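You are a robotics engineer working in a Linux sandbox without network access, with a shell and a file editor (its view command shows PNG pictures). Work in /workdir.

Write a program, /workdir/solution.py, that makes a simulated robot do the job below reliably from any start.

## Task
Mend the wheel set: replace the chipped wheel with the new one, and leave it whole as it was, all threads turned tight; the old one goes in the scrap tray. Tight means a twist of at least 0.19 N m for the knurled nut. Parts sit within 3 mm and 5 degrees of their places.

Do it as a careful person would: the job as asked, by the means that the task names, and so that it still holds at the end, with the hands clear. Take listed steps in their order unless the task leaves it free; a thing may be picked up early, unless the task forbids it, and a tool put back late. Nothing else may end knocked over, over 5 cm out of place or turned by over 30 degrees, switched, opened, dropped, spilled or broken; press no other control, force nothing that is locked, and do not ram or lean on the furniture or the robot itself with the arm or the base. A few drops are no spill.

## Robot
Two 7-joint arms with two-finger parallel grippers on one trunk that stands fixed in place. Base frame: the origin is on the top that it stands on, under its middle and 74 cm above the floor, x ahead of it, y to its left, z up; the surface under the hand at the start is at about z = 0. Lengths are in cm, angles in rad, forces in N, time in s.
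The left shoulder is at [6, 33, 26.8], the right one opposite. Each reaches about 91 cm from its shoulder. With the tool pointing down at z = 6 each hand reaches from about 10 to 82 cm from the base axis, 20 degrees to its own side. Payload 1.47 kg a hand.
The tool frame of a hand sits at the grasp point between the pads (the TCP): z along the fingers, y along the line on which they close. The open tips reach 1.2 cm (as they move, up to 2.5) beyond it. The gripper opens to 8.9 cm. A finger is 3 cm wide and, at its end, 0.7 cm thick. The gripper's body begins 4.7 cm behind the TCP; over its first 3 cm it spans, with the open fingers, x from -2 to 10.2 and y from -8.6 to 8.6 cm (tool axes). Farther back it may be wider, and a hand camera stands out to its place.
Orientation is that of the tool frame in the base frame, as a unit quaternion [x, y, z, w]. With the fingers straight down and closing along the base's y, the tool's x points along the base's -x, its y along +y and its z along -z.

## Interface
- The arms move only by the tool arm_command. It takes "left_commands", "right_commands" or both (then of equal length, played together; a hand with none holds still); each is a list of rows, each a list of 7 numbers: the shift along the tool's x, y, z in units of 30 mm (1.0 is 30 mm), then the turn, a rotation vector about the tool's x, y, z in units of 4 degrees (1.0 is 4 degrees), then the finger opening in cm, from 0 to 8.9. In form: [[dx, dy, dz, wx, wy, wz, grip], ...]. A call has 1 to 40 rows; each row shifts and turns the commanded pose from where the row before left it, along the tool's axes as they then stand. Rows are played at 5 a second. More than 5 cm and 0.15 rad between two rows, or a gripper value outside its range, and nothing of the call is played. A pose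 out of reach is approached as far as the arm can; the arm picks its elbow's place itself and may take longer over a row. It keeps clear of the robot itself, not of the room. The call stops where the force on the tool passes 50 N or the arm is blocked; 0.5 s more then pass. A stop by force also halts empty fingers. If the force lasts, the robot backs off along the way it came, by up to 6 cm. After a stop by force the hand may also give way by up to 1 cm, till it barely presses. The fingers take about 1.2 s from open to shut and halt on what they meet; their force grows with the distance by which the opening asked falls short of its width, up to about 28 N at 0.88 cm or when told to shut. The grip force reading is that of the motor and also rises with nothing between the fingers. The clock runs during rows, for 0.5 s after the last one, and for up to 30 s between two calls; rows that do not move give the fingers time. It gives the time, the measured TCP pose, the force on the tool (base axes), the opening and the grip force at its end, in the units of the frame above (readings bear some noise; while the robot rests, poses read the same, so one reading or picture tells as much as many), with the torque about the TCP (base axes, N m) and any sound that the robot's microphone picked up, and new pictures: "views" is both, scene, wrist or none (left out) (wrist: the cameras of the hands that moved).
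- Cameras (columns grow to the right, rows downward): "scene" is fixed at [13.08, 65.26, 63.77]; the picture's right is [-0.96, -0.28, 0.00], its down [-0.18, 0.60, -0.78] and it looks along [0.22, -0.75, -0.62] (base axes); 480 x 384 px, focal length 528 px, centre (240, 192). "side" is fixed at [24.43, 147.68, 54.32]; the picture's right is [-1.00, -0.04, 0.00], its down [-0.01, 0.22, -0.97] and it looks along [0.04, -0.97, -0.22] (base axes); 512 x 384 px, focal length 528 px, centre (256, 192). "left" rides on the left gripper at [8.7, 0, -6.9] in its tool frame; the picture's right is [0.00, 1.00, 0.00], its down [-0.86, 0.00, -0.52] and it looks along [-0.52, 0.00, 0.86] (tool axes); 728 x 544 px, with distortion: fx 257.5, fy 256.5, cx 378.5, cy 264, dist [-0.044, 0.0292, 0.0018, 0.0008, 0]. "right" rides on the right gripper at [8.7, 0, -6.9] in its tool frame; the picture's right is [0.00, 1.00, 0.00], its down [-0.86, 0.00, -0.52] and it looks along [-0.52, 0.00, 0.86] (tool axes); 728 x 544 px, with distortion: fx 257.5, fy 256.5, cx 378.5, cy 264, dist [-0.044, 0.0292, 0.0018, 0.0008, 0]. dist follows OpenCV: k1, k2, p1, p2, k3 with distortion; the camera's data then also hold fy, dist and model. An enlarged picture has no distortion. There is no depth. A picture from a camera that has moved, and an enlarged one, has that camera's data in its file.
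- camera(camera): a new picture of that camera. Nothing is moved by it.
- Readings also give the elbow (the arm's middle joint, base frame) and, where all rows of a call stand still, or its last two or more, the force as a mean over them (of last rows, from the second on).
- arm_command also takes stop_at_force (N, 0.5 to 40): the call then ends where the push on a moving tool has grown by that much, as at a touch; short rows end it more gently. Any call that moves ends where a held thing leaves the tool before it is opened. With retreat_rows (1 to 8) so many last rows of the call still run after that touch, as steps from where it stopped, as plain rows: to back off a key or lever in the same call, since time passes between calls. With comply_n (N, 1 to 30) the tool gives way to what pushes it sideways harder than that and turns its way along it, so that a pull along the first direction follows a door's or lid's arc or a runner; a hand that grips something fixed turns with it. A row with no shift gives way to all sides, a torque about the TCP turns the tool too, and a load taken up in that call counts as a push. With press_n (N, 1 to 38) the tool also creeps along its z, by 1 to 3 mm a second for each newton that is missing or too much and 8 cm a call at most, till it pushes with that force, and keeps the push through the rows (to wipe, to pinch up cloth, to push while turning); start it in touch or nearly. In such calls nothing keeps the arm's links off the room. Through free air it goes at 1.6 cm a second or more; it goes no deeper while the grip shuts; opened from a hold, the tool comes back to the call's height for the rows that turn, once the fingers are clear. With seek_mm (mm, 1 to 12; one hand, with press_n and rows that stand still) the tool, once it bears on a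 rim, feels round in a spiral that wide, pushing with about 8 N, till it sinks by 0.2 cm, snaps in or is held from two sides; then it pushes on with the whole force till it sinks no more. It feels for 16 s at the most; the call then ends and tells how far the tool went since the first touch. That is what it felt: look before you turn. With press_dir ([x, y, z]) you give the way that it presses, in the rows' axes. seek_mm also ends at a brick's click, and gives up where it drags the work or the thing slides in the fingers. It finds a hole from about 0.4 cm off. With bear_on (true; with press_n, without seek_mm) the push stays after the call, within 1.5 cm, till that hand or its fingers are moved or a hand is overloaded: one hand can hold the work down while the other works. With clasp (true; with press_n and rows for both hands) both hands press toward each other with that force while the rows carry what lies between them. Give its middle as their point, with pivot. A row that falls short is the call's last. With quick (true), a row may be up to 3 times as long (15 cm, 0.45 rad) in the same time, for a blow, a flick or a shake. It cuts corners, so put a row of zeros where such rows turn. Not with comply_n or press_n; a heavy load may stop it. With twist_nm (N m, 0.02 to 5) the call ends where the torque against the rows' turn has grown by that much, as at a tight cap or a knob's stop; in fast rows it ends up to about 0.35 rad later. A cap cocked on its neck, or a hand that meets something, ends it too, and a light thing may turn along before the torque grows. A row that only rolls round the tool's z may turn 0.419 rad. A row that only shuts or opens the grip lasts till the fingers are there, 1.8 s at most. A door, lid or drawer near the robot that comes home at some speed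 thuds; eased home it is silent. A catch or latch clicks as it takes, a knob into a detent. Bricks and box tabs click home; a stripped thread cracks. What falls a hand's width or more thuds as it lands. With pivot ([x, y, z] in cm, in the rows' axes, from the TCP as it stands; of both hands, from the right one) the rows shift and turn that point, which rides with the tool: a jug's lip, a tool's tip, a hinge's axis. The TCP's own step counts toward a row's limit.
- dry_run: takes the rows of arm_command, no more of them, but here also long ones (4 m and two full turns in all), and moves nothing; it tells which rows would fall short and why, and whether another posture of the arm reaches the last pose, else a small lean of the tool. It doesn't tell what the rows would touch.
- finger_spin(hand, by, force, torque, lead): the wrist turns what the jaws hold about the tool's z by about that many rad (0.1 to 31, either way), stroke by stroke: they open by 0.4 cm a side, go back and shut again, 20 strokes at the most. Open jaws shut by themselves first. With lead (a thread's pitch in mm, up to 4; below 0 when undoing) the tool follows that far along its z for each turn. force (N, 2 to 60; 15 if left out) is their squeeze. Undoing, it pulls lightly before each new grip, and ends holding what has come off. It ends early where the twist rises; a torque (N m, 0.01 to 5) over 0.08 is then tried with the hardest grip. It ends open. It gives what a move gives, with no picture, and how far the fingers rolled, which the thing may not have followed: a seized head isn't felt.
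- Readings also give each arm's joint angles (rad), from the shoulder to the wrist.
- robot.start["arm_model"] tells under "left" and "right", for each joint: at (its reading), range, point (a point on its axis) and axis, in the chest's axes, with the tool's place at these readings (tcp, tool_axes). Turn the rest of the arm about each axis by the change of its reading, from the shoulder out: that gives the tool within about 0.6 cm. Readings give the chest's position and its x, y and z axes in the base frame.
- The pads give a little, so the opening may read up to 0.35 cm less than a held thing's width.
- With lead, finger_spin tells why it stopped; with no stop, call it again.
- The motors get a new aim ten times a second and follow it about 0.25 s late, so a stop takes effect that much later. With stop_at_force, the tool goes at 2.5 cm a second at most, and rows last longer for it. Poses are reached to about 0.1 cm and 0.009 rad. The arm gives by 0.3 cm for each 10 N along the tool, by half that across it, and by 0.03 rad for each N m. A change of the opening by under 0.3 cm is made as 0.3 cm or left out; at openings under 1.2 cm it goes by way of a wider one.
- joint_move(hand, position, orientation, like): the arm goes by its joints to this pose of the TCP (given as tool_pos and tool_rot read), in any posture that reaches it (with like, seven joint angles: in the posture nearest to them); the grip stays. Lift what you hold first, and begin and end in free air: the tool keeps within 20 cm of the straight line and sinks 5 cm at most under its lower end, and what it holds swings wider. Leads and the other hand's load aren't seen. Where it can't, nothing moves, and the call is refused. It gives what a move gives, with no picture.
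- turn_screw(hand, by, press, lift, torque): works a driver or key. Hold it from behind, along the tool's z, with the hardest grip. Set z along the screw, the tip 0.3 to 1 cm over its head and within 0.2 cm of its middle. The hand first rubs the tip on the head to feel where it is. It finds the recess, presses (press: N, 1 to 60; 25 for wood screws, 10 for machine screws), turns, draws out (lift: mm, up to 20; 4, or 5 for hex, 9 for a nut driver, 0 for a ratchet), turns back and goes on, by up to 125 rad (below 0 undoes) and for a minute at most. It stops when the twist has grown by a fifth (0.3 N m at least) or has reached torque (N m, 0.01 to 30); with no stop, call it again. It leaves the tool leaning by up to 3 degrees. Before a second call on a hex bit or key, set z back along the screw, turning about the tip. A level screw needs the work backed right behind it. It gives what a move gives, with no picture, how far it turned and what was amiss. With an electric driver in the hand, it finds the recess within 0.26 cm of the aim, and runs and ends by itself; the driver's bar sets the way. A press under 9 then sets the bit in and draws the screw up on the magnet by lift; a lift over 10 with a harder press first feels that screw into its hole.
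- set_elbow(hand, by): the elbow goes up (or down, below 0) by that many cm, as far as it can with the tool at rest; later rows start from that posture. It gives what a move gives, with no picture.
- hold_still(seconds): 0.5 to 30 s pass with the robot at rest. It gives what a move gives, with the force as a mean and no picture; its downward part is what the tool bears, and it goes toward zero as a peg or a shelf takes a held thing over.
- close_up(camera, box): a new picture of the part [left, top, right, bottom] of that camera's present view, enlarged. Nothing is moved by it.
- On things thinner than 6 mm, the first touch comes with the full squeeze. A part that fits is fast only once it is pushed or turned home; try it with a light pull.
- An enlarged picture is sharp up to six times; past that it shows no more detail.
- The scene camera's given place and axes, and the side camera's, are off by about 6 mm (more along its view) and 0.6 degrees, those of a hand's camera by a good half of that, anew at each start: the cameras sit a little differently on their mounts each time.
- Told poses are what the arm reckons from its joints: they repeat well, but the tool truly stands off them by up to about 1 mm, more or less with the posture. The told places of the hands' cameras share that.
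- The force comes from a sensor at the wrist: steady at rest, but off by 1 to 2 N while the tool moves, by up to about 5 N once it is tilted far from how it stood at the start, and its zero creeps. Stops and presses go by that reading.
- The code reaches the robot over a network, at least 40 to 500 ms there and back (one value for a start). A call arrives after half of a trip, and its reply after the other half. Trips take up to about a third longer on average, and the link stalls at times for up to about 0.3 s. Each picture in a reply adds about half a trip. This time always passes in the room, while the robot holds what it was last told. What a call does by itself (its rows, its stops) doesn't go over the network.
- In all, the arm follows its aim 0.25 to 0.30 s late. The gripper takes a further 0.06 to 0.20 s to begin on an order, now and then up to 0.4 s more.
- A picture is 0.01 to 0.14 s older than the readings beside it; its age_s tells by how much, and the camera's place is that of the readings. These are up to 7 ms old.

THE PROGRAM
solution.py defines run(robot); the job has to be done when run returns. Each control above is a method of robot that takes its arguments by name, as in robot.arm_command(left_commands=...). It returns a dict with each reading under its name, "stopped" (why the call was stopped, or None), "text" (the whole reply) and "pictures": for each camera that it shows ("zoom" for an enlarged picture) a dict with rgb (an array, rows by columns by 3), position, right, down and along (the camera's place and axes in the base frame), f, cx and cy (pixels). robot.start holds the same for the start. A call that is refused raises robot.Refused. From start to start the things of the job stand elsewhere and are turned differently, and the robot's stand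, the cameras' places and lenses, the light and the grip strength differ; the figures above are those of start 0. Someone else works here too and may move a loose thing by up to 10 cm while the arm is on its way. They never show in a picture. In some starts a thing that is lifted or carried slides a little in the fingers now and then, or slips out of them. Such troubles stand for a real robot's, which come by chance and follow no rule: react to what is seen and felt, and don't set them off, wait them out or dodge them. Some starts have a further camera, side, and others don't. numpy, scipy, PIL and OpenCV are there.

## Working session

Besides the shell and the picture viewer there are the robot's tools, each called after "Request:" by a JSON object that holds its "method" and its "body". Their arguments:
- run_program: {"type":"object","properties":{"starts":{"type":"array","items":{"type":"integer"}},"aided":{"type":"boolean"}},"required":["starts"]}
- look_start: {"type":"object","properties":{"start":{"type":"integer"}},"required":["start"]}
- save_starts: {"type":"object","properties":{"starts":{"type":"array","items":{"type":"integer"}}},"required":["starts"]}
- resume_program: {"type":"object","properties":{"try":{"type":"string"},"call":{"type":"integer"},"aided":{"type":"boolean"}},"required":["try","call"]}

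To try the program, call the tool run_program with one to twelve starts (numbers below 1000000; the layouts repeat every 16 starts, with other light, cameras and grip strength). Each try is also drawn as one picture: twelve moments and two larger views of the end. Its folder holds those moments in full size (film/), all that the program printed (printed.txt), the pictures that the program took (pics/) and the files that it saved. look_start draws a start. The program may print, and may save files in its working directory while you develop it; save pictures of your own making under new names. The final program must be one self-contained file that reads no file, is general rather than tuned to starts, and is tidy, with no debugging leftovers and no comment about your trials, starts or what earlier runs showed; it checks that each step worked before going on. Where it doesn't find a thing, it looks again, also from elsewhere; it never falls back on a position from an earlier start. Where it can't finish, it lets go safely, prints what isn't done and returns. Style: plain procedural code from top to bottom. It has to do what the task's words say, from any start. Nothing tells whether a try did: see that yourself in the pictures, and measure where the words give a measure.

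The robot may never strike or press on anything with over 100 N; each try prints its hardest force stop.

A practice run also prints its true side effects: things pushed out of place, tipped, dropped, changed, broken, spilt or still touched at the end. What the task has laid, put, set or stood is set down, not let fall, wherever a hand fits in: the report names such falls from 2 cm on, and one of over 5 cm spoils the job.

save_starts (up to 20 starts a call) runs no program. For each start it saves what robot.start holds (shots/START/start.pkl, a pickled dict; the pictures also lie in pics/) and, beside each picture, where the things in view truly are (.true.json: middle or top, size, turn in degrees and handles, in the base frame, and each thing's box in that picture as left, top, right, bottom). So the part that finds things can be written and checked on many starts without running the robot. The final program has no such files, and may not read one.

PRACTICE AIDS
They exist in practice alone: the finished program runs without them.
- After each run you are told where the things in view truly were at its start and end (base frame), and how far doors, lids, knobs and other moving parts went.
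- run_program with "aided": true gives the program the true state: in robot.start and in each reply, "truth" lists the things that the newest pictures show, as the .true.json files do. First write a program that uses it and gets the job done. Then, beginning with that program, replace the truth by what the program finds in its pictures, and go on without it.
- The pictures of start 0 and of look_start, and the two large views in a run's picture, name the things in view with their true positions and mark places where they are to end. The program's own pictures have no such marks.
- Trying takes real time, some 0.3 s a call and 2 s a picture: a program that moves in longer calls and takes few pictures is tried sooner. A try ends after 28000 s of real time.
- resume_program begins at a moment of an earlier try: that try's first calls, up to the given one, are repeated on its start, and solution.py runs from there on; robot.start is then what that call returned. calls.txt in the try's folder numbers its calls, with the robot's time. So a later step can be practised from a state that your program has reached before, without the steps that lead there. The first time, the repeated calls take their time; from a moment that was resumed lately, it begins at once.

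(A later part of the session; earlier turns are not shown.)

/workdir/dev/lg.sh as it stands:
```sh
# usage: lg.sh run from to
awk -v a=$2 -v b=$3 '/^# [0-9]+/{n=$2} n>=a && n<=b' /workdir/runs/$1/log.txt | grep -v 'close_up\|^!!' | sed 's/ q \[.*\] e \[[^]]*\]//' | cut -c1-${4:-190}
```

```bash
cd /workdir; cat dev/src/55_find.py dev/src/60_plan.py
```

```text
# ---------------------------------------------------------------- finding parts

def square(middle, half, step, first=(1, 0, 0), second=(0, 1, 0)):
    """A grid of points round a middle, along two directions."""
    steps = np.arange(-half, half + 1e-6, step)
    return (middle + steps[:, None, None] * np.array(first) + steps[:, None] * np.array(second)).reshape(-1, 3)


def has_colours(view, name, place, axis=UP):
    """Whether the colours on its face suit this part better than any of its size, or the one it sits on."""
    def signature(colours, white=0):
        colours = np.array(colours, float)
        light = np.log(colours.mean(axis=1) + 6)
        return np.concatenate([(tint(colours) - white).ravel(), light - light.mean()])

    if name == "cap":
        return share_of([view], ring(place + to_middle(name), [0.5]), lambda rgb: has_hue(rgb, 20, 16, 0.4)) > 0.5
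    if not PARTS[name].colours or tilt_of(axis) > 15:
        return True
    top = place + height_of(name) * UP
    seen = signature([np.median(sample(view.rgb, project(view, ring(top, [radius]))), axis=0)
                      for radius, _ in PARTS[name].colours], job.white_tint)
    count = len(PARTS[name].colours)
    rivals = {other: signature([rgb for _, rgb in part.colours[-count:]]) for other, part in PARTS.items()
              if len(part.colours) >= count
              and (radius_of(other) == radius_of(name) or abs(part.seat + height_of(other) - PARTS[name].seat) < 0.1)}
    return name == min(rivals, key=lambda other: np.linalg.norm(rivals[other] - seen))


def lies(name, tilts, spacing):
    """Directions in which a part's axis may point, at these tilts and about so many degrees apart."""
    return [axis for tilt in np.radians([tilt for tilt in tilts if tilt <= 90 or name in ONE_WAY_UP])
            for axis in ring(np.cos(tilt) * UP, [np.sin(tilt)], max(int(360 * np.sin(tilt) / spacing), 1))]


def best_few(found, count):
    """Of (score, place) pairs, the places with the highest scores that are not next to a better one."""
    found = sorted(found, key=lambda hit: -hit[0])
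    print("   ranked", [(round(float(s), 2), p.round(1).tolist()) for k, (s, p) in enumerate(found) if all(np.linalg.norm(p - o) > 2 for _, o in found[:k])][:count])  # DEV
    return [place for k, (_, place) in enumerate(found)
            if all(np.linalg.norm(place - other) > 2 for _, other in found[:k])][:count]


def room_for(name):
    """The cells of the map where a lost part may have got to."""
    region = (job.clutter < 8) & (map_distance(job.spindle) < 48)
    for other, place in job.lying.items():
        region &= map_distance(place) > radius_of(other) + radius_of(name) - 0.8
    return region


def spot_part(name, views, least, count):
    """Places in wide pictures that look like a part lying flat, the likeliest first."""
    found, region = [], room_for(name)
    for view, i, j in product(views, range(0, region.shape[0], 20), range(0, region.shape[1], 20)):
        tile = np.s_[i:i + 20, j:j + 20]
        if not region[tile].any():
            continue
        place, score = best_place(view, name, map_points(0, tile)[region[tile]], 1.0)
        if score > 0.25:
            place, score = best_place(view, name, square(place, 0.2, 0.05), 1.0)
        if (score > least and has_colours(view, name, place)
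                and in_sight(view, ring(place, [radius_of(name)])).mean() > 0.7
                and share_of([view], ring(place, [radius_of(name) + 1.5]), is_bench) > 0.3):
            found.append((score, place))
    return best_few(found, count)


def spot_changes(name, pairs, count):
    """Places of a part's size that have changed between earlier and present views, the clearest first."""
    points = map_points(1.0)
    known = [(place, radius_of(other), height_of(other) + rest_height(other, job.axis[other]))
             for other, place in job.lying.items()] + [(job.spindle + 2.8 * UP, 2.8, 10)]
    known += [(job.spindle + 12 * UP, 1.8, 4)]
    change, counts = np.zeros(MAP_X.shape, np.float32), np.zeros(MAP_X.shape, np.float32)
    for before, now in pairs:
        seen = in_sight(before, points, 0.4) & in_sight(now, points, 0.4)
        for place, radius, height in known:
            seen &= ~behind_cylinder(now.position - place, map_points(0) - place, radius + 0.4, -0.5, height + 0.3)
        old, new = [np.log(sample(cv2.GaussianBlur(view.rgb, (0, 0), 0.7), project(view, points)) + 12)
                    for view in (before, now)]
        shade = ndimage.median_filter((new - old).mean(axis=-1)[::4, ::4], 11)
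        new -= cv2.resize(shade, MAP_X.shape[::-1])[..., None]
        near = np.ones((5, 5))
        beyond = np.maximum(new - cv2.dilate(old, near), cv2.erode(old, near) - new).max(axis=-1)
        change += seen * np.clip(beyond - 0.05, 0, 0.3)
        counts += seen
    change /= np.maximum(counts, 1)
    size = radius_of(name) / CELL
    spot, surround = [cv2.GaussianBlur(change, (0, 0), blur * size) for blur in (0.7, 2)]
    scores = (spot - surround) * room_for(name)
    peaks = (scores > 0.01) & (scores == ndimage.maximum_filter(scores, 9))
    return best_few(list(zip(scores[peaks], map_points(0)[peaks])), count)


def floors_at(place):
    """The heights of what a part may lie on at a place."""
    if tray_distance(job.tray, *place[:2]) < 0:
        return [TRAY_FLOOR]
    return [0, PLATE_TOP] if np.linalg.norm((place - job.spindle)[:2]) < 7 else [0]


def first_guesses(view, name, guess, axes):
    """For each way to lie, the best place near a guess, the likeliest first."""
    guesses = []
    for axis, floor in product(axes, floors_at(guess)):
        half = to_middle(name)
        near = on_plane(view, project(view, guess + half), floor + rest_height(name, axis) + half[2]) - half
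        guesses.append((*best_place(view, name, square(near, 2.2, 0.11), 4, axis), axis))
    return [(place, axis) for place, _, axis in sorted(guesses, key=lambda entry: -entry[1])]


def see_lie(view, name, guess):
    """The fit that explains an enlarged picture best: flat either way up, or else tilted in any way."""
    flat = max([fit_outline(view, name, place, [1, 1, 0.1 * (axis[2] < 0), 0, 0], axis)
                for place, axis in first_guesses(view, name, guess, lies(name, (0, 180), 25))],
               key=lambda fit: fit.evidence)
    if flat.support > 0.8:
        return flat
    fits, starts = [flat], [(guess, job.axis.get(name, UP))]
    for tilt, spacing, count in ((25, 22, 4), (58, 22, 4), (90, 9, 12), (122, 22, 4), (155, 22, 4)):
        starts += first_guesses(view, name, guess, lies(name, [tilt], spacing))[:count]
    for place, axis in starts:
        fit = fit_outline(view, name, place, [1, 1, 0.3, 0.3, 0.3], axis)
        fit = fit_outline(view, name, fit.place, [1, 1, 0.3, 0.3, 0.3], fit.axis)
        fit.evidence -= 1.5
        if 14 < tilt_of(fit.axis) < 166 or flat.support < 0.6:
            fits.append(fit)
    return max(fits, key=lambda fit: fit.evidence)


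def inspect(name, guess):
    """See from close by how a part lies near a guess, and note it.  False if it is not there."""
    view = close_view(guess + to_middle(name), radius_of(name) + 2.2)
    fit = see_lie(view, name, guess)
    print("   inspect", name, fit.place, "axis", fit.axis, "ev %.1f" % fit.evidence, "support %.2f" % fit.support, has_colours(view, name, fit.place, fit.axis))  # DEV
    if fit.support < 0.5 or fit.evidence < 1.5 * radius_of(name) or not has_colours(view, name, fit.place, fit.axis):
        return False
    job.lying[name] = fit.place
    job.axis[name] = -fit.axis if fit.axis[2] < 0 and name not in ONE_WAY_UP else fit.axis
    return True


def viewing_poses(place):
    """Poses from which the camera sees a place well, the nearest first."""
    for (z, short), lean in product(((7.5, 0), (7.5, 5), (12, 0), (12, 8), (19, 0), (19, 10)), (0, 45)):
        for heading in headings(place, lean)[:9]:
            yield np.array([*(place - short * level_direction(heading))[:2], z, heading, lean])


def look_closer(name, guess):
    """Bring the camera near a place and inspect it."""
    points, heights = hand_points(job.opening), keep_out(1.0)
    there = any(is_clear(pose, points, heights) and travel(pose) for pose in viewing_poses(guess))
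    return there and inspect(name, guess)


def likely_places(name):
    """Places where a lost part may be: first as seen from here, then from one set of lookouts after the other."""
    yield from spot_part(name, [full_view()], 0.55, 1)
    for poses in LOOKOUTS:
        views = [make_view(*picture) for picture in overview(poses, travel)]
        alike = spot_part(name, views, 0.4, 4)
        pairs = [(before, now) for before, now in product(job.first_views, views)
                 if np.linalg.norm(before.position - now.position) < 1]
        changed = spot_changes(name, pairs, 5)
        yield from [place for place in alike if any(np.linalg.norm(place - other) < 1.5 for other in changed)]
        yield from changed + alike


def search(name):
    """Look for a part that is not where it was."""
    job.lying.pop(name, None)
    job.opening, tried = WIDE_OPEN, []
    for place in likely_places(name):
        if all(np.linalg.norm(place - other) > 1.5 for other in tried):
            tried.append(place)
            if look_closer(name, place):
                return
    raise Trouble(f"the {name} was not found")


def height_on_spindle(name):
    """How high a part sits on the spindle under the hand, or None if it is not there."""
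    seat, rest = PARTS[name].seat, PARTS[name].seat + STANDS_PROUD.get(name, 0)
    for low, high, least in ((seat - 0.3, rest + 0.5, 0.45), (rest + 0.5, SPINDLE_TOP + 0.1, 0.7)):
        view = close_view(job.spindle + (high + height_of(name)) * UP, radius_of(name) + 1.5)
        place, _ = best_place(view, name, job.spindle + np.arange(low, high, 0.05)[:, None] * UP, 4)
        fit = fit_outline(view, name, place, [0.1, 0.1, 0.1, 0, 0])
        print("   onspindle", name, fit.place, "off", fit.place - job.spindle - seat * UP, "support %.2f" % fit.support, has_colours(view, name, fit.place))  # DEV
        if fit.support > least and has_colours(view, name, fit.place):
            return fit.place[2]
    return None


def gauge():
    """Measure how the held part sits in the fingers.  False if it has slid too far to be fitted."""
    if job.askew:
        return False
    name, axes = job.held, tool_now()[1]
    view = close_view(held_place() + to_middle(name), radius_of(name) + 1.2)
    guess = view.tool + view.tool_axes @ job.offset
    place, _ = best_place(view, name, square(guess, 1.4, 0.06, axes[:, 0], axes[:, 2]), 4)
    fit = fit_outline(view, name, place, [0.3, 0.3, 0.3, 0.05, 0])
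    print("   gauge", name, "shift", (fit.place - guess) @ axes, "world", fit.place - guess, "pitch %.1f support %.2f" % (tilt_of(fit.axis), fit.support))  # DEV
    if fit.support < 0.45:
        return False
    job.offset = (fit.place - view.tool) @ view.tool_axes
    if tilt_of(fit.axis) > 4:
        job.level = upright_lean(fit.axis @ view.tool_axes)
    usual = -grip_pose(name, np.zeros(3), 0, job.level)[:3] @ axes_of([0, 0, 0, 0, job.level])
    return abs(job.level - PARTS[name].lean) < 12 and np.linalg.norm(job.offset - usual) < 0.7


# ---------------------------------------------------------------- planning

def keep_out(margin, skip=None, floor=0.0):
    """The height that the hand must stay over, for each cell of the map; what is under floor is left out."""
    heights = job.clutter.copy()
    outside = tray_distance(job.tray, MAP_X, MAP_Y)
    discs = [(job.spindle, SPINDLE_RADIUS, SPINDLE_TOP), (job.spindle, 2.3, PARTS["new wheel"].seat)]
    discs += [(job.spindle, radius_of(name), PARTS[name].seat + height_of(name) + 0.2) for name in job.mounted]
    discs += [(place, radius_of(name), place[2] + height_of(name) + rest_height(name, job.axis[name]))
              for name, place in job.lying.items() if name != skip]
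    for middle, radius, top in discs:
        heights = np.maximum(heights, top * (map_distance(middle) < radius + 0.1))
    heights = np.maximum(heights, TRAY_RIM * (np.abs(outside + 0.3) < 0.6))
    heights = (heights * (heights > floor)).astype(np.float32)
    size = 2 * int(round(margin / CELL)) + 1
    heights = cv2.dilate(heights, cv2.getStructuringElement(cv2.MORPH_ELLIPSE, (size, size)))
    return np.where(heights > 0, heights + margin, 0)


def height_at(heights, points):
    i = np.clip(np.round((points[..., 0] - MAP_X[0, 0]) / CELL).astype(int), 0, heights.shape[0] - 1)
    j = np.clip(np.round((points[..., 1] - MAP_Y[0, 0]) / CELL).astype(int), 0, heights.shape[1] - 1)
    return heights[i, j]


def fill_box(low, high, step):
    sides = [np.linspace(a, b, int(np.ceil((b - a) / step)) + 1) for a, b in zip(low, high)]
    return np.stack(np.meshgrid(*sides), axis=-1).reshape(-1, 3)


def hand_points(opening):
    """Points that fill the fingers, the body, the camera and the wrist, in the tool frame."""
    rear = [((-3.8, -4.9, -15), (3.8, 4.9, -10)), ((-5.6, -1.7, -12), (-3, 1.7, -8)),
            ((7.6, -1.7, -10), (10.9, 1.7, -6.4)), ((3.5, -0.7, -12.6), (8, 0.7, -9.5)),
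            ((-4.5, -4.5, -21), (4.5, 4.5, -15)), ((-5.5, -5.5, -29), (5.5, 5.5, -22))]
    return np.vstack([fill_box(low, high, 1.0) for low, high in hand_boxes(opening)]
                     + [fill_box(low, high, 1.5) for low, high in rear])


def overlap(pose, points, heights):
    """How much the hand and the wrist joint beside it reach under the heights or into a shoulder."""
    axes = axes_of(pose)
    wrist = pose[:3] - WRIST_LENGTH * axes[:, 2]
    to_elbow = (job.shoulder["left"] + 25 * UP - wrist) * np.sign(job.reply["left_joint angles"][5] + 0.4)
    to_elbow -= (to_elbow @ axes[:, 2]) * axes[:, 2]
    joint = wrist + 7.6 * to_elbow / np.linalg.norm(to_elbow) + fill_box([-5, -5, -6], [5, 5, -6], 2)
    world = np.vstack([pose[:3] + points @ axes.T, joint])
    depth = np.maximum(height_at(heights, world) - world[:, 2], 0).sum()
    for shoulder in job.shoulder.values():
        around = world - shoulder
        depth += 10 * np.sum((np.hypot(*around[:, :2].T) < SHOULDER_RADIUS) & (np.abs(around[:, 2] + 3) < 7.5))
    return depth


def is_clear(pose, points, heights):
    return overlap(pose, points, heights) == 0


def straighten(pose):
    """Poses that take the lean out of the hand well aside of the arm's own line, where the wrist would fold over."""
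    turn = pose[3] - bearing("left", pose)
    heading = pose[3] - turn + np.copysign(max(abs(turn), 45), turn)
    return [np.array([*pose[:3], heading, lean]) for lean in (pose[4], 10) if pose[4] > 15]


def route_to(target):
    """Up, across and down to a pose, as directly as is clear of everything; None if there is no way."""
    points = hand_points(max(job.reply["left_opening"], job.opening))
    if job.held:
        level = axes_of([0, 0, 0, 0, job.level])
        points = np.vstack([points, job.offset + ring(np.zeros(3), [0.5, radius_of(job.held)]) @ level])
    heights = np.maximum(keep_out(1.0), 1.5)
    stops = [job.pose, target]
    turns = [pose[3] - bearing("left", pose) for pose in stops]
    if turns[0] * turns[1] < 0 or (abs(job.pose[4] - target[4]) > 15 and min(np.abs(turns)) < 40):
        stops[1:1] = straighten(job.pose) + straighten(target)[::-1]
    for z in np.arange(min(job.pose[2], target[2]), 40, 1.0):
        legs = [at_height(pose, max(z, pose[2])) for pose in stops]
        if all(is_clear(pose, points, heights)
               for a, b in zip(legs, legs[1:]) for pose in [a] + waypoints(a, b, 1.5)):
            return legs + [target]
    return None


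def travel(target, onward=None):
    """Take the hand to a pose through free air, if it and the pose after it are in reach."""
    if not job.held and target[4] < job.pose[4]:
        unfold_wrist()
    route = route_to(target)
    return route is not None and in_reach(*route, *([] if onward is None else [onward])) and follow(route)


def headings(place, lean):
    """Headings worth trying at a place, the handiest first."""
    if lean > 20:
        turns = (-35, -55, -75, -95, -45, -65, -20, 25, 45, -115, 65, 85, 35, 55, 75, -135)
    else:
        turns = (0, 30, -30, 60, -60, 90, -90, 120, -120, 150, -150, 170)
    return bearing("left", place) + np.array(turns)


def taking_pose(name, heading, lean):
    place, axis = job.lying[name], job.axis[name]
    if tilt_of(axis) < 8:
        return grip_pose(name, place, heading, lean)
    return askew_pose(name, place, axis, heading, lean)


def ways_to_take(name, lean):
    """Groups of (heading, lean) with which a lying part may be taken, the most useful group first.

    A tilted part is best taken along its axis.  It can be turned upright the further, the more
    its top points the way of the heading and the less the hand leans.  Taken in any other way
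    it can at least be moved to a place with more room.
    """
    place, axis = job.lying[name], job.axis[name]
    tilt = tilt_of(axis)
    leans = (lean, 45, 25, 12, 0, LEAST_LEAN) if tilt < 8 else (LEAST_LEAN, 0, 12, 25, 45)
    any_way = [[(heading, angle) for heading in headings(place, angle)] for angle in dict.fromkeys(leans)]
    if name == "flange" and tilt > 172:
        return [[(heading, FLIP_LEANS[0]) for heading in headings(place, 0)]] + any_way
    if tilt < 8 or tilt > 172:
        return any_way
    outward = bearing("left", place)
    toward, away = outward + (np.degrees(np.arctan2(axis[1], axis[0])) + [180, 0] - outward) % 360 - 180
    across = [(heading + 90 - outward + 180) % 360 - 180 + outward for heading in (toward, away)]
    return ([[(toward, angle)] for angle in ((LEAST_LEAN, 0) if tilt > 100 else (0, LEAST_LEAN))]
            + [[(away, angle), (toward, angle)] for angle in (0, 12, 25, 45)]
            + [list(product(across, (0, 25, LEAST_LEAN, 45)))] + any_way)


def grip_poses(name, lean):
    """Poses that can take a lying part: those with room to spare, then those that may brush something low."""
    points = hand_points(open_width(name))
    floor = job.lying[name][2] - rest_height(name, job.axis[name]) + 0.6
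    maps, tight = [keep_out(margin, name, floor) for margin in (1.25, 0.75, 0.25)], []
    for ways in ways_to_take(name, lean):
        poses = [taking_pose(name, *way) for way in ways]
        for heights in maps:
            clear = [is_clear(pose, points, heights) for pose in poses]
            yield from [pose for pose, free in zip(poses, clear) if free]
            poses = [pose for pose, free in zip(poses, clear) if not free]
        tight += poses
    tall = keep_out(0.25, name, TRAY_RIM + 0.1)
    yield from sorted([pose for pose in tight if is_clear(pose, points, tall)],
                      key=lambda pose: overlap(pose, points, maps[-1]))


def free_spots(name, lean, next_lean):
    """Places on the bare bench, near the spindle first, with a heading to set a part down there.

    Each leaves room to take the part again with the next lean.
    """
    points, heights = hand_points(open_width(name)), keep_out(1.25)
    room = CELL * ndimage.distance_transform_edt((keep_out(0) == 0) & (tray_distance(job.tray, MAP_X, MAP_Y) > 0))
    spots = square(job.spindle, 40, 1.0)
    spots = spots[(height_at(room, spots) > radius_of(name) + 1.8) & (spots[:, 0] > job.shoulder["left"][0])]
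    if "new wheel" in job.lying:
        spots = spots[np.linalg.norm(spots - job.lying["new wheel"], axis=1) > radius_of(name) + 7.5]
    left, right, base = [np.linalg.norm((spots - foot)[:, :2], axis=1) for foot in (*job.shoulder.values(), 0)]
    crowding = np.maximum([23 - right, 28 - left, 16 - base, left - 68], 0).sum(axis=0)
    refused = []
    for spot in spots[np.argsort(np.linalg.norm(spots - job.spindle, axis=1) + 2 * crowding)]:
        if any(np.linalg.norm(spot - other) < 3 for other in refused):
            continue
        now, later = [[heading for heading in headings(spot, angle)[:4]
                       if is_clear(grip_pose(name, spot, heading, angle), points, heights)]
                      for angle in (lean, next_lean)]
        if job.askew:
            now = [heading for heading in now
                   if is_clear(grip_pose(name, spot, heading + 180 * (lean < 0), LEAST_LEAN), points, heights)]
        if now and later and (lean == next_lean or in_reach(
                *(route_to(grip_pose(name, spot + 3 * UP, later[0], next_lean)) or []),
                grip_pose(name, spot, later[0], next_lean))):
            for heading in now[:2]:
                yield spot, heading
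        if now and later:
            refused.append(spot)
```

```bash
cd /workdir; cat dev/src/70_hands.py dev/src/75_spindle.py dev/src/80_begin.py dev/src/90_run.py
```

```text
# ---------------------------------------------------------------- taking and putting

def feel_down(z, limit):
    """Go straight down to a little past a height, the last part slowly, and stop at a touch."""
    near = at_height(job.pose, min(z + 0.6, job.pose[2]))
    return not play(waypoints(job.pose, near, 0.4) + waypoints(near, at_height(near, z - 0.7), 0.15),
                    stop_at_force=limit)


def rise(by, step=1.5):
    move(at_height(job.pose, job.pose[2] + by), step=step)


def take_hold(name, place, axis=UP):
    """Shut the fingers on a part.  False, with the fingers open again, if it is not between them."""
    job.askew, job.flipping = tilt_of(axis) >= 8, False
    set_fingers(0.0)
    if not grips(name):
        set_fingers(open_width(name))
        return False
    tool, axes = tool_now()
    job.held, job.level, job.offset = name, job.pose[4], (place - tool) @ axes
    if job.askew:
        plan_turn((place + to_middle(name) - tool) @ axes, axis @ axes)
    return True


def plan_turn(middle, axis):
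    """Arrange to set the held part down turned as far upright as the hand can lean.

    Its middle and axis are given in the tool frame.
    """
    job.flipping = job.level < LEAST_LEAN
    if abs(axis[1]) < 0.3:
        job.level = np.clip(upright_lean(axis), LEAST_LEAN, FLIP_LEANS[1] if job.flipping else MOST_LEAN)
    turned = axes_of([0, 0, 0, 0, job.level])
    foot = turned @ middle - to_middle(job.held) - rest_height(job.held, turned @ axis) * UP
    foot[2] = min(foot[2], (hand_points(job.reply["left_opening"]) @ turned[2]).min())
    job.offset = foot @ turned


def let_go():
    name, job.held = job.held, None
    set_fingers(open_width(name))


def carrying_pose(place, heading):
    """The pose that brings the held part, upright, to a place."""
    pose = np.array([*place, heading, job.level], float)
    pose[:3] -= axes_of(pose) @ job.offset
    return pose


def held_place():
    tool, axes = tool_now()
    return tool + axes @ job.offset


def pick_up(name, lean):
    """Take a lying part, with the given lean if that can be done."""
    refused = []
    for _ in range(8):
        if name not in job.lying:
            search(name)
        guess, axis = job.lying[name], job.axis[name]
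        job.opening = open_width(name)
        pose = next((pose for pose in grip_poses(name, lean)
                     if all(np.abs(pose - other).max() > 4 for other in refused)
                     and travel(at_height(pose, pose[2] + 4), pose)), None)
        if pose is None:
            allow_closer(guess)
            raise Trouble(f"the hand cannot get at the {name}")
        if not inspect(name, guess):
            search(name)
        elif np.linalg.norm(job.lying[name] - guess) < 0.7 and job.axis[name] @ axis > 0.97:
            pose = taking_pose(name, *pose[3:])
            move(at_height(pose, pose[2] + 2.5))
            if not move(pose, step=0.4, stop_at_force=5):
                rise(0.2)
            if job.pose[2] > pose[2] + 0.6:
                refused.append(pose)
            elif take_hold(name, job.lying[name], job.axis[name]):
                del job.lying[name]
                return rise(2.5)
            rise(4)
    raise Trouble(f"the {name} could not be picked up")


def roll_upright():
    """Draw the held part back over the bench, so that it swivels between the pads toward upright."""
    pressed = at_height(job.pose, job.pose[2] - 0.2)
    back = -0.8 * radius_of(job.held) * level_direction(job.pose[3])
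    move(pressed, pressed + [*back[:2], -0.2, 0, 0], step=0.15)


def set_down(spot, heading):
    """Stand the held part on a spot.  False, still holding it, if that cannot be done."""
    name, pose = job.held, carrying_pose(spot, heading)
    if not travel(at_height(pose, pose[2] + 3.2), pose):
        return False
    sits_well = gauge()
    feel_down(carrying_pose(spot, heading)[2], 4)
    print("   set_down", name, held_place())  # DEV
    if held_place()[2] > spot[2] + (0.5 if sits_well else 1.1):
        job.clutter[map_distance(spot) < radius_of(name) + 1] = 3
        rise(2)
        return False
    if job.flipping:
        roll_upright()
    job.lying[name], job.axis[name] = np.array([*held_place()[:2], spot[2]]), UP
    let_go()
    rise(4)
    inspect(name, job.lying[name])
    return True


def put_aside(next_lean):
    """Stand the held part on a free spot of the bench."""
    name = job.held
    for tries, (spot, heading) in enumerate(free_spots(name, job.level, next_lean)):
        if set_down(spot, heading):
            return
        if tries > 80:
            break
    raise Trouble(f"there is no room to set the {name} down")


def fetch(name, lean):
    """End up holding a part upright with this lean, turning it over or moving it first if need be."""
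    for _ in range(8):
        pick_up(name, lean)
        if job.level == lean and not job.askew:
            return
        put_aside(lean)
    raise Trouble(f"the {name} could not be taken the right way up")


def locate_tray():
    """Look for the tray from where the hand is, then from high up."""
    tray = find_tray([full_view()])
    for poses in LOOKOUTS:
        if tray is None:
            tray = find_tray([make_view(*picture) for picture in overview(poses, travel)])
    if tray is None:
        raise Trouble("the scrap tray was not found")
    job.tray = tray


def put_in_tray():
    """Stand the held part in the middle of the tray.  False if the hand cannot get there."""
    name = job.held
    for _ in range(4):
        spot = np.array([*job.tray[:2], TRAY_FLOOR])
        points, heights = hand_points(open_width(name)), keep_out(0.5)
        heading = next((heading for heading in headings(spot, job.level)
                        if is_clear(carrying_pose(spot, heading), points, heights)
                        and travel(carrying_pose(spot + 5 * UP, heading), carrying_pose(spot, heading))), None)
        if heading is None:
            return False
        locate_tray()
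        if np.linalg.norm(job.tray[:2] - spot[:2]) < 2 and set_down(spot, heading):
            job.scrapped = True
            return True
    return False


# ---------------------------------------------------------------- on the spindle

def spindle_heading(name):
    """A heading with which the hand reaches a part's seat, and from which it is now above it."""
    lean, seat = PARTS[name].lean, job.spindle + PARTS[name].seat * UP
    above = job.spindle + (SPINDLE_TOP + (1.2 if job.held else 2.0)) * UP
    heights = keep_out(0.25, floor=2) * (map_distance(job.spindle) > 3.5)
    for heading in headings(seat, lean):
        high, low = [carrying_pose(place, heading) if job.held else grip_pose(name, place, heading, lean)
                     for place in (above, seat)]
        if is_clear(low, hand_points(open_width(name)), heights) and travel(high, low):
            return heading
    raise Trouble(f"the hand cannot reach the {name}'s place on the spindle")


def look_on_spindle(name):
    """Go over the spindle with open fingers and see how high a part sits there, if at all."""
    job.opening = open_width(name)
    spindle_heading(name)
    height = height_on_spindle(name)
    if height is None:
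        rise(1.5)
        height = height_on_spindle(name)
    return height


def grip_on_spindle(name):
    """Come down over the spindle and shut the fingers on its uppermost part."""
    height = look_on_spindle(name)
    if height is None:
        raise Trouble(f"the {name} is not on the spindle")
    seat = PARTS[name].seat
    place = job.spindle + (height if height > seat + 0.5 else seat) * UP
    if not (move(grip_pose(name, place, *job.pose[3:]), step=0.5, stop_at_force=6) and take_hold(name, place)):
        raise Trouble(f"the {name} could not be gripped on the spindle")


def lift_off():
    """Draw the held part up off the spindle."""
    name = job.held
    top = job.pose[2] + SPINDLE_TOP + 1.2 - held_place()[2]
    if not move(at_height(job.pose, top), step=0.5, stop_at_force=15):
        raise Trouble(f"the {name} binds on the spindle")
    job.mounted.remove(name)
    gauge()  # DEV


def work_down(rest):
    """Lower the held part along the spindle, twisting it and yielding sideways where it binds.

    True once it rests.
    """
    free, heading = force(), job.pose[3]
    for limit in (6, 8, 8, 11, 11, 14, 14):
        feel_down(job.pose[2] + rest - held_place()[2], limit)
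        print("   work_down", job.held, "over rest %.2f" % (held_place()[2] - rest), force() - free)  # DEV
        if held_place()[2] > rest + 0.35:
            gauge()
        if held_place()[2] < rest + 0.35:
            return held_place()[2] > rest - 0.6
        if held_place()[2] > SPINDLE_TOP - 0.2:
            break
        place = job.pose[:3] + axes_of(job.pose) @ job.offset
        if place[2] < THREAD_START + 0.2 and job.level > 20:
            play([carrying_pose(place - 0.2 * UP, heading + turn) for turn in (0, 2.5, 5, 2.5, 0, -2.5, -5, -2.5, 0)])
            print("   twisted", "over rest %.2f" % (held_place()[2] - rest), force() - free)  # DEV
            if force()[2] - free[2] < 3:
                continue
        move(carrying_pose(place + [*(0.015 * (force() - free)[:2]), 0.3], heading))
    return False


def slide_on():
    """Bring the held part over the spindle and down onto what is there.  False if it will not go."""
    name = job.held
    heading = spindle_heading(name)
    for nudge in [(0, 0), (0, 0), (0.15, 0), (-0.15, 0), (0, 0.15), (0, -0.15)]:
        if not gauge():
            break
        move(carrying_pose([*(job.spindle[:2] + nudge), SPINDLE_TOP + 0.9], heading))
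        if work_down(PARTS[name].seat + STANDS_PROUD.get(name, 0)):
            return True
        move(carrying_pose(job.spindle + (SPINDLE_TOP + 1.2) * UP, heading), step=0.5)
    return False


def stroke_ends(z):
    """The headings between which the hand can turn on the spindle, the lower one first."""
    here = job.pose[3] - np.degrees(job.reply["left_joint angles"][6])
    ends = []
    for side in (-1, 1):
        for turn in range(160, -61, -10):
            end = np.array([*job.spindle[:2], z, here + side * turn, 0])
            if in_reach(at_height(job.pose, z), end):
                ends.append(end[3] - side * 5)
                break
    if len(ends) < 2 or ends[1] - ends[0] < 60:
        raise Trouble("there is no room to turn the nut")
    return ends


def spin(start, heading, climb=0.0):
    """Poses that only roll the hand from a pose to a heading, rising by climb."""
    end = np.array([start[0], start[1], start[2] + climb, heading, 0])
    return list(np.linspace(start, end, int(abs(heading - start[3]) / 23.5) + 2)[1:])


def regrip(z, heading):
    """Let go of the nut, swing back and take it again at a height.  Gives the idle force and twist."""
    job.held = None
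    start = np.array([*job.spindle[:2], job.pose[2], job.pose[3], 0])
    play([job.pose, start] + spin(start, heading, z - start[2]), open_width("nut") - 0.5)
    idle = force()[2], twist()
    if not take_hold("nut", job.spindle + (z - grip_pose("nut", np.zeros(3), 0, 0)[2]) * UP):
        raise Trouble("the nut could not be gripped again")
    return idle


def unscrew_nut():
    """Turn the held nut up its thread, stroke by stroke, until it follows a light pull."""
    z = job.pose[2]
    first, last = stroke_ends(z)
    climb = THREAD_PITCH * (last - first) / 360
    while z < grip_pose("nut", SPINDLE_TOP * UP, 0, 0)[2]:
        idle_force, _ = regrip(z, first)
        z += climb
        poses = spin(job.pose, last, climb)
        if not play(poses + [at_height(poses[-1], z + 0.35)] * 4):
            last = job.pose[3] - 10
        elif force()[2] > idle_force - 3:
            return
        else:
            play([poses[-1]])
    raise Trouble("the nut does not come off")


def tighten(z, heading):
    """Turn the seated nut on in small steps.  Gives the greatest twist that was reached."""
    _, idle_twist = regrip(z, heading)
    most = 0.0
    for _ in range(25):
        move(job.pose - [0, 0, 0, 2, 0])
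        most = max(most, twist() - idle_twist)
        if most >= WELL_TIGHT:
            break
    return most


def screw_down_nut():
    """Run the nut down its thread until it bears on the flange, then turn it tight."""
    grip_on_spindle("nut")
    z, home = job.pose[2], grip_pose("nut", PARTS["nut"].seat * UP, 0, 0)[2]
    first, last = stroke_ends(z)
    sink = THREAD_PITCH * (last - first) / 360
    for _ in range(int(2.5 * STANDS_PROUD["nut"] / sink)):
        regrip(z, last)
        z = max(z - sink, home)
        pressed = at_height(job.pose, job.pose[2] - 0.15)
        if play([pressed] + spin(pressed, first, z - job.pose[2]), twist_nm=0.1):
            continue
        gauge()
        if held_place()[2] < PARTS["nut"].seat + 0.25:
            most = tighten(home, (first + last) / 2 + 25)
            print("   twist", most)  # DEV
            if most < TIGHT + 0.04:
                continue
            return let_go()
        z = job.pose[2]
        play(spin(job.pose, min(job.pose[3] + 180, last), THREAD_PITCH / 2))
    raise Trouble("the nut does not come tight")


def press_cap():
    """Push the cap down with the shut finger tips until it clicks."""
    top = PARTS["cap"].seat + 1.7 + tip_reach(0)
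    set_fingers(0.0)
    move(np.array([*job.spindle[:2], top + 0.8, job.pose[3], 0]))
    idle_force = force()[2]
    feel_down(top, 3)
    while not job.clicked and force()[2] - idle_force < 36 and job.pose[2] > top - 3:
        move(at_height(job.pose, job.pose[2] - 0.2))
    move(at_height(job.pose, top + 2))
    if not job.clicked:
        raise Trouble("the cap does not click home")


# ---------------------------------------------------------------- the job

def begin(robot):
    """Set up the record of the job from the first readings."""
    job.robot, job.reply = robot, robot.start
    chest = np.array(robot.start["chest position"])
    job.shoulder = {hand: chest + robot.start["arm_model"][hand]["point"][0] for hand in ("left", "right")}
    point, axes = job.aim = tool_now()
    heading = np.degrees(np.arctan2(axes[1, 0], axes[0, 0]))
    job.pose = np.array([*point, (heading + 250) % 360 - 250, np.degrees(np.arccos(-axes[2, 2]))])
    job.opening, job.held, job.clicked, job.scrapped = WIDE_OPEN, None, False, False
    job.mounted, job.lying, job.axis = [name for name in reversed(PARTS) if name != "new wheel"], {}, {}
    picture = robot.start["pictures"]["left"]
    job.mount_place = (picture["position"] - point) @ axes
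    job.mount_axes = axes.T @ np.column_stack([picture["right"], picture["down"], picture["along"]])
    job.camera_shift, job.camera_turn, job.focal_scale = np.zeros(3), np.eye(3), 1.0


def release():
    """Empty the hand: let go of a part that is on the spindle or has slipped out, else set it down."""
    if not job.held:
        return
    place = held_place()
    if grips(job.held) and (np.linalg.norm((place - job.spindle)[:2]) > 1 or place[2] > SPINDLE_TOP - 0.5):
        put_aside(PARTS[job.held].lean)
    else:
        let_go()


def recover(name):
    """After a step has gone wrong, find out where its part is now."""
    last = held_place() if job.held else job.lying.get(name, job.spindle)
    gripped = job.held and grips(job.held)
    release()
    job.mounted = [other for other in job.mounted if other != name]
    if gripped and name in job.lying:
        return
    job.robot.hold_still(seconds=1.5)
    if np.linalg.norm((last - job.spindle)[:2]) < 4 and look_on_spindle(name) is not None:
        job.mounted.append(name)
    else:
        move(at_height(job.pose, max(job.pose[2], 12)))
        search(name)


def is_in_the_way(name):
    """Whether a part lies at the foot of the spindle or in the tray."""
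    place = job.lying[name]
    return np.linalg.norm((place - job.spindle)[:2]) < 8 or tray_distance(job.tray, *place[:2]) < 0


def take_off(name):
    """Take a part off the spindle and stand it on the bench, or in the tray if it is the old wheel."""
    if name in job.mounted:
        grip_on_spindle(name)
        if name == "cap":
            rise(1.5, step=0.15)
        if name == "nut":
            unscrew_nut()
        lift_off()
        if name != "chipped wheel" or not put_in_tray():
            put_aside(0 if name == "chipped wheel" else PARTS[name].lean)
    elif name != "chipped wheel" and is_in_the_way(name):
        pick_up(name, PARTS[name].lean)
        put_aside(PARTS[name].lean)


def scrap(name):
    """See to it that the old wheel has been set down in the tray and lies flat there."""
    for _ in range(4):
        locate_tray()
        if (tray_distance(job.tray, *job.lying[name][:2]) < 1 - radius_of(name) and tilt_of(job.axis[name]) < 8
                and (job.scrapped or next(grip_poses(name, 0), None) is None)):
            return
        fetch(name, 0)
        if not put_in_tray():
            put_aside(0)
    raise Trouble(f"the {name} could not be put in the tray")


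def sits_right(name):
    """Whether a look shows the part down on its seat."""
    height = look_on_spindle(name)
    return height is not None and height < PARTS[name].seat + STANDS_PROUD.get(name, 0) + 0.6


def put_on(name):
    """Put a part from the bench on the spindle, and see that it sits there."""
    if name in job.mounted and not sits_right(name):
        take_off(name)
    if name not in job.mounted:
        fetch(name, PARTS[name].lean)
        job.clicked = False
        if not slide_on():
            raise Trouble(f"the {name} does not go on the spindle")
        let_go()
        job.mounted.append(name)
        if not sits_right(name):
            raise Trouble(f"the {name} does not go down to its seat")
    if name == "nut":
        screw_down_nut()
    if name == "cap":
        press_cap()


def persist(step, name):
    """Do a step, and take it up again from wherever its part is when something goes wrong."""
    for attempt in range(6):
        try:
            if attempt:
                recover(name)
            return step(name)
        except (Trouble, job.robot.Refused) as trouble:
            print("   trouble", trouble)  # DEV
            reason = str(trouble)
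    raise Trouble(reason)


def stand_clear():
    """Set down whatever is still held and take the hand up, clear of the work."""
    release()
    move(at_height(job.pose, max(job.pose[2], 30)))


def run(robot):
    """Strip the spindle from the top, scrap the chipped wheel, and rebuild from the new wheel up."""
    begin(robot)
    order = [name for name in PARTS if name != "new wheel"]
    steps = [(take_off, name) for name in order] + [(scrap, "chipped wheel")]
    steps += [(put_on, name) for name in reversed(PARTS) if name != "chipped wheel"]
    try:
        park_right_arm()
        survey()
        print('spindle', job.spindle, 'tray', job.tray, job.lying, job.camera_shift, job.focal_scale)  # DEV
        while steps:
            print("==", steps[0][0].__name__, steps[0][1])  # DEV
            persist(*steps[0])
            steps.pop(0)
    except (Trouble, robot.Refused) as trouble:
        print(f"Stopped: {trouble}.")
        print("Not done:", ", ".join(f"{step.__name__.replace('_', ' ')} the {name}" for step, name in steps))
    try:
        stand_clear()
    except (Trouble, robot.Refused) as trouble:
        print(f"The hand could not be taken clear: {trouble}.")
```

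```bash
cd /workdir; sh dev/lg.sh 030_start151 380 425 170
```

```text
# 380 feel_down<work_down<slide_on t679 [21.07, -10.15, 17.58] az-71/0 F [-1.0, 0.2, 0.4] Tz 0.01 o 1.89 27.8 TOUCH 6 : 
   work_down cap over rest 0.83 [-0.1 -0.2  0.6]
   gauge cap shift [ 0.02 -0.01 -0.02] world [ 0.02 -0.01  0.02] pitch 0.1 support 0.88
# 382 slide_on<put_on t680 [21.02, -10.08, 18.89] az-71/0 F [-0.9, 0.1, -0.4] Tz 0.0 o 1.89 27.2  
   gauge cap shift [ 0.01 -0.   -0.  ] world [ 0.   -0.01  0.  ] pitch 0.2 support 0.84
# 384 slide_on<put_on t682 [21.06, -10.11, 18.57] az-71/0 F [-1.2, 0.1, 0.0] Tz 0.01 o 1.89 27.8  
# 385 feel_down<work_down<slide_on t683 [21.1, -10.1, 17.54] az-71/0 F [-1.0, 0.6, -0.1] Tz 0.01 o 1.89 28.0 TOUCH 5 : 
   work_down cap over rest 0.81 [ 0.2  0.5 -0.1]
   gauge cap shift [ 0.01 -0.   -0.01] world [ 0.01 -0.01  0.01] pitch 0.1 support 0.85
# 387 slide_on<put_on t685 [21.1, -10.06, 18.87] az-71/0 F [-1.3, 0.5, -0.1] Tz 0.0 o 1.89 27.9  
   gauge cap shift [-0.01 -0.    0.01] world [-0.    0.01 -0.01] pitch 0.2 support 0.87
# 389 slide_on<put_on t686 [21.23, -10.07, 18.61] az-71/0 F [-1.0, 0.2, -0.1] Tz 0.0 o 1.89 28.1  
# 390 feel_down<work_down<slide_on t687 [21.25, -10.11, 17.65] az-71/0 F [-1.0, 0.1, 0.4] Tz 0.01 o 1.89 27.8 TOUCH 5 : 
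   work_down cap over rest 0.93 [ 0.  -0.1  0.5]
   gauge cap shift [ 0.02  0.   -0.02] world [ 0.01 -0.02  0.02] pitch 0.2 support 0.88
# 392 slide_on<put_on t689 [21.04, -10.08, 18.84] az-71/0 F [-0.9, 0.2, 0.0] Tz 0.0 o 1.89 27.5  
   gauge cap shift [-0.02 -0.    0.01] world [-0.    0.01 -0.01] pitch 0.1 support 0.87
# 394 slide_on<put_on t690 [20.89, -10.14, 18.61] az-71/0 F [-0.7, 0.3, 0.1] Tz 0.0 o 1.89 28.0  
# 395 feel_down<work_down<slide_on t692 [20.95, -10.12, 17.54] az-71/0 F [-1.2, 1.0, 0.0] Tz 0.0 o 1.89 28.3 TOUCH 6 : 
   work_down cap over rest 0.82 [-0.5  0.7 -0.1]
   gauge cap shift [-0.01  0.    0.  ] world [-0.    0.01 -0.  ] pitch 0.1 support 0.83
# 397 slide_on<put_on t693 [21.08, -10.11, 18.95] az-71/0 F [-1.0, 0.1, -0.1] Tz 0.0 o 1.89 28.0  
   gauge cap shift [ 0.  0. -0.] world [ 0. -0.  0.] pitch 0.1 support 0.88
# 399 slide_on<put_on t694 [21.07, -9.95, 18.6] az-71/0 F [-1.1, 0.4, -0.1] Tz 0.01 o 1.89 28.0  
# 400 feel_down<work_down<slide_on t696 [21.06, -10.01, 17.47] az-71/0 F [-1.1, 0.2, -0.3] Tz 0.01 o 1.89 28.1 TOUCH 6 : 
   work_down cap over rest 0.75 [ 0.  -0.2 -0.2]
   gauge cap shift [ 0.01 -0.   -0.02] world [ 0.   -0.01  0.02] pitch 0.1 support 0.85
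# 402 slide_on<put_on t697 [21.08, -10.04, 18.88] az-71/0 F [-1.2, 0.1, -0.3] Tz 0.0 o 1.89 28.1  
   gauge cap shift [-0.01 -0.    0.01] world [-0.    0.01 -0.01] pitch 0.1 support 0.85
# 404 slide_on<put_on t698 [21.07, -10.21, 18.56] az-71/0 F [-1.0, 0.1, -0.1] Tz 0.0 o 1.89 28.0  
# 405 feel_down<work_down<slide_on t700 [21.11, -10.3, 17.68] az-71/0 F [-1.4, -0.2, 0.5] Tz 0.02 o 1.89 28.2 TOUCH 5 : 
   work_down cap over rest 0.96 [-0.4 -0.3  0.6]
   gauge cap shift [-0.01  0.    0.01] world [-0.    0.01 -0.01] pitch 0.2 support 0.84
# 407 slide_on<put_on t701 [21.11, -10.11, 18.82] az-71/0 F [-0.9, 0.1, -0.2] Tz 0.01 o 1.89 27.9  
   trouble the cap does not go on the spindle
# 409 follow<travel<set_down t704 [28.16, -17.01, 5.4] az-36/0 F [-1.2, 0.1, 0.0] Tz 0.0 o 1.89 27.3  
   gauge cap shift [ 0.01  0.   -0.01] world [ 0.   -0.01  0.01] pitch 0.1 support 0.93
# 411 feel_down<set_down<put_aside t708 [28.08, -17.1, 2.56] az-36/0 F [-1.0, 0.2, 0.2] Tz 0.02 o 1.89 28.1 TOUCH 13  
   set_down cap [ 28.   -17.06   0.3 ]
# 412 set_fingers<let_go<set_down t709 [28.08, -17.1, 2.55] az-36/0 F [-1.1, 0.1, -0.4] Tz 0.02 o 3.57 0.1  
# 413 rise<set_down<put_aside t710 [28.12, -17.05, 6.59] az-36/0 F [-1.3, 0.1, -0.3] Tz 0.0 o 3.57 0.0  
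   inspect cap [ 28.12 -17.04   0.  ] axis [-0. -0.  1.] ev 9.2 support 0.97 True
# 416 follow<travel<pick_up t712 [28.11, -17.08, 6.58] az-36/0 F [-1.4, 0.0, -0.2] Tz 0.01 o 3.57 0.1  
   inspect cap [ 28.11 -17.03  -0.  ] axis [-0. -0.  1.] ev 10.5 support 0.99 True
# 418 pick_up<fetch<put_on t712 [28.12, -17.03, 5.17] az-36/0 F [-1.1, -0.2, -0.4] Tz 0.0 o 3.57 0.1  
# 419 pick_up<fetch<put_on t714 [28.15, -17.03, 2.6] az-36/0 F [-0.9, -0.2, -0.3] Tz 0.01 o 3.57 0.0  
# 420 set_fingers<take_hold<pick_up t716 [28.16, -17.03, 2.62] az-36/0 F [-0.8, -0.2, -0.1] Tz 0.01 o 1.89 28.1  
# 421 rise<pick_up<fetch t717 [28.12, -16.99, 5.11] az-36/0 F [-1.1, 0.2, -0.3] Tz 0.01 o 1.89 27.7  
# 423 follow<travel<spindle_heading t720 [21.05, -9.98, 19.23] az-70/0 F [-1.3, 0.3, 0.2] Tz 0.01 o 1.89 27.2  
   gauge cap shift [-0.07 -0.01 -0.17] world [-0.01  0.07  0.17] pitch 0.2 support 0.82
# 425 slide_on<put_on t721 [21.0, -10.19, 18.74] az-70/0 F [-1.2, -0.1, -0.1] Tz 0.01 o 1.89 27.8  
```

```bash
cd /workdir; sh dev/lg.sh 030_start152 195 250 170
```

```text
# 196 follow<travel<spindle_heading t365 [16.16, -14.5, 20.09] az-114/45 F [-1.6, -0.5, 0.9] Tz 0.14 o 7.28 0.2  
   onspindle new wheel [ 16.01 -15.09   2.78] off [ 0.02 -0.04 -0.02] support 0.80 True
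== put_on short spacer
# 199 follow<travel<pick_up t369 [28.96, 17.68, 6.81] az-80/45 F [-1.2, -1.1, 1.5] Tz 0.17 o 4.88 0.0  
   inspect short spacer [29.03 16.86 -0.  ] axis [ 0. -0.  1.] ev 17.5 support 1.00 True
# 201 pick_up<fetch<put_on t371 [28.91, 17.64, 5.38] az-80/45 F [-1.2, -0.8, 1.4] Tz 0.16 o 4.88 0.1  
# 202 pick_up<fetch<put_on t373 [28.92, 17.6, 2.92] az-80/45 F [-1.2, -1.1, 1.3] Tz 0.16 o 4.88 0.1  
# 203 set_fingers<take_hold<pick_up t374 [28.9, 17.61, 2.92] az-80/45 F [-1.2, -0.9, 1.8] Tz 0.15 o 3.17 27.7  
# 204 rise<pick_up<fetch t375 [28.86, 17.61, 5.37] az-80/45 F [-1.2, -1.1, 0.5] Tz 0.16 o 3.17 28.3  
# 205 dry NO in_reach<travel<spindle_heading left hand would fall short: row 1, 2, 3, 4 (row 1: the arm would meet the robot's body; short by 1.6 cm and 0.0 rad; another 
# 206 dry NO in_reach<travel<spindle_heading left hand would fall short: row 1, 2, 3, 4 (row 1: the arm would meet the robot's body; short by 1.0 cm and 0.0 rad; another 
# 207 dry NO in_reach<travel<spindle_heading left hand would fall short: row 1, 2, 3, 4 (row 1: the arm would meet the robot's body; short by 1.0 cm and 0.0 rad; another 
# 208 dry NO in_reach<travel<spindle_heading left hand would fall short: row 1, 2, 3, 4 (row 1: the arm would meet the robot's body; short by 1.0 cm and 0.0 rad; another 
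# 209 dry NO in_reach<travel<spindle_heading left hand would fall short: row 1, 2, 3, 4 (row 1: the arm would meet the robot's body; short by 1.6 cm and 0.0 rad; another 
# 210 dry NO in_reach<travel<spindle_heading left hand would fall short: row 1, 2, 3, 4 (row 1: the arm would meet the robot's body; short by 1.0 cm and 0.0 rad; another 
# 211 dry NO in_reach<travel<spindle_heading left hand would fall short: row 1, 2, 3, 4 (row 1: the arm would meet the robot's body; short by 1.9 cm and 0.0 rad; another 
# 212 dry NO in_reach<travel<spindle_heading left hand would fall short: row 1, 2, 3, 4 (row 1: the arm would meet the robot's body; short by 1.0 cm and 0.0 rad; another 
# 213 dry NO in_reach<travel<spindle_heading left hand would fall short: row 1, 2, 3, 4, 5, 25 (row 1: the arm would meet the robot's body; short by 1.0 cm and 0.0 rad; a
# 214 dry NO in_reach<travel<spindle_heading left hand would fall short: row 1, 2, 3, 4 (row 1: the arm would meet the robot's body; short by 1.0 cm and 0.0 rad; another 
   trouble the hand cannot reach the short spacer's place on the spindle
# 216 follow<travel<set_down t382 [26.21, -14.37, 6.14] az-103/45 F [-1.6, -0.6, 0.6] Tz 0.17 o 3.17 28.0  
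   gauge short spacer shift [ 0.03 -0.03 -0.12] world [0.04 0.06 0.11] pitch 1.1 support 0.98
# 218 feel_down<set_down<put_aside t384 [26.24, -14.35, 3.67] az-102/45 F [-1.5, -0.7, 0.5] Tz 0.16 o 3.17 28.0 TOUCH 9 : 
   set_down short spacer [ 26.09 -15.03   0.86]
# 219 rise<set_down<put_aside t386 [26.22, -14.3, 5.7] az-102/45 F [-1.6, -0.6, 0.3] Tz 0.16 o 3.17 28.2  
# 221 follow<travel<set_down t387 [26.11, -11.33, 6.08] az-101/45 F [-1.7, -0.6, 0.5] Tz 0.18 o 3.17 27.8  
   gauge short spacer shift [ 0.01 -0.01 -0.  ] world [ 0.01 -0.    0.01] pitch 1.1 support 0.97
# 223 feel_down<set_down<put_aside t391 [26.17, -11.45, 2.93] az-101/45 F [-1.1, -0.7, 1.6] Tz 0.15 o 3.17 27.8 TOUCH 14  
   set_down short spacer [ 26.05 -12.14   0.12]
# 224 set_fingers<let_go<set_down t392 [26.16, -11.45, 2.93] az-101/45 F [-1.8, -0.8, 1.2] Tz 0.19 o 4.83 0.0  
# 225 rise<set_down<put_aside t394 [26.14, -11.39, 6.89] az-101/45 F [-1.8, -0.5, 1.0] Tz 0.17 o 4.83 0.1  
   inspect short spacer [ 26.02 -12.24  -0.  ] axis [0. 0. 1.] ev 19.0 support 1.00 True
   trouble the hand cannot get at the short spacer
# 227 hold_still t396 [26.15, -11.39, 6.89] az-101/45 F [-1.7, -1.0, 1.2] Tz 0.16 o 4.83 0.0  
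# 228 recover t398 [26.11, -11.37, 11.98] az-101/45 F [-1.6, -0.9, 1.3] Tz 0.17 o 4.83 0.1  
# 229 camera full_view<likely_places<search
   ranked [(0.87, [26.0, -12.3, 0.0])]
# 231 follow<travel<look_closer t404 [26.08, -12.37, 7.43] az-36/0 F [0.0, -0.4, 0.1] Tz 0.0 o 8.83 0.1  
   inspect short spacer [ 26.02 -12.2    0.  ] axis [0. 0. 1.] ev 16.8 support 0.90 True
# 234 follow<travel<pick_up t410 [26.25, -11.49, 6.91] az-101/45 F [-1.3, -0.7, 1.2] Tz 0.15 o 4.83 0.1  
   inspect short spacer [ 26.03 -12.21  -0.  ] axis [0. 0. 1.] ev 18.2 support 1.00 True
# 236 pick_up<fetch<put_on t411 [26.21, -11.42, 5.39] az-101/45 F [-1.5, -0.6, 1.2] Tz 0.16 o 4.83 0.1  
# 237 pick_up<fetch<put_on t414 [26.15, -11.48, 2.89] az-101/45 F [-1.5, -0.8, 1.2] Tz 0.15 o 4.83 0.1  
# 238 set_fingers<take_hold<pick_up t415 [26.17, -11.49, 2.92] az-101/45 F [-1.6, -0.8, 1.6] Tz 0.16 o 3.17 28.0  
# 239 rise<pick_up<fetch t416 [26.12, -11.39, 5.39] az-101/45 F [-1.4, -0.6, 0.7] Tz 0.16 o 3.17 28.1  
# 241 follow<travel<spindle_heading t419 [16.24, -14.37, 19.54] az-113/45 F [-1.6, -0.7, 0.4] Tz 0.15 o 3.17 28.0  
   gauge short spacer shift [ 0.06 -0.01 -0.12] world [0.03 0.04 0.13] pitch 1.3 support 0.97
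# 243 slide_on<put_on t420 [16.21, -14.45, 19.08] az-113/45 F [-1.4, -0.3, 0.7] Tz 0.13 o 3.17 28.3  
# 244 feel_down<work_down<slide_on t424 [16.27, -14.41, 14.89] az-113/45 F [-1.0, 0.5, 0.4] Tz 0.14 o 3.17 27.8 TOUCH 13  
   work_down short spacer over rest 7.69 [ 0.4  0.8 -0.3]
   gauge short spacer shift [-0.08 -0.01  0.11] world [-0.   -0.02 -0.14] pitch 0.3 support 0.96
# 246 work_down<slide_on<put_on t426 [16.25, -14.4, 14.77] az-113/45 F [-1.8, -0.4, 0.4] Tz 0.16 o 3.17 27.9  
   twisted over rest 7.43 [-0.4 -0.1 -0.3]
# 247 feel_down<work_down<slide_on t432 [16.27, -14.4, 7.31] az-113/45 F [-0.7, 0.2, 1.2] Tz 0.13 o 3.17 28.0 TOUCH 25  
   work_down short spacer over rest -0.03 [0.7 0.5 0.5]
# 248 set_fingers<let_go<put_on t434 [16.18, -14.45, 7.32] az-113/45 F [-1.5, -0.5, 1.2] Tz 0.14 o 4.83 0.0  
# 250 follow<travel<spindle_heading t435 [16.25, -14.29, 20.3] az-114/45 F [-1.5, -0.6, 1.1] Tz 0.13 o 4.83 0.0  
```

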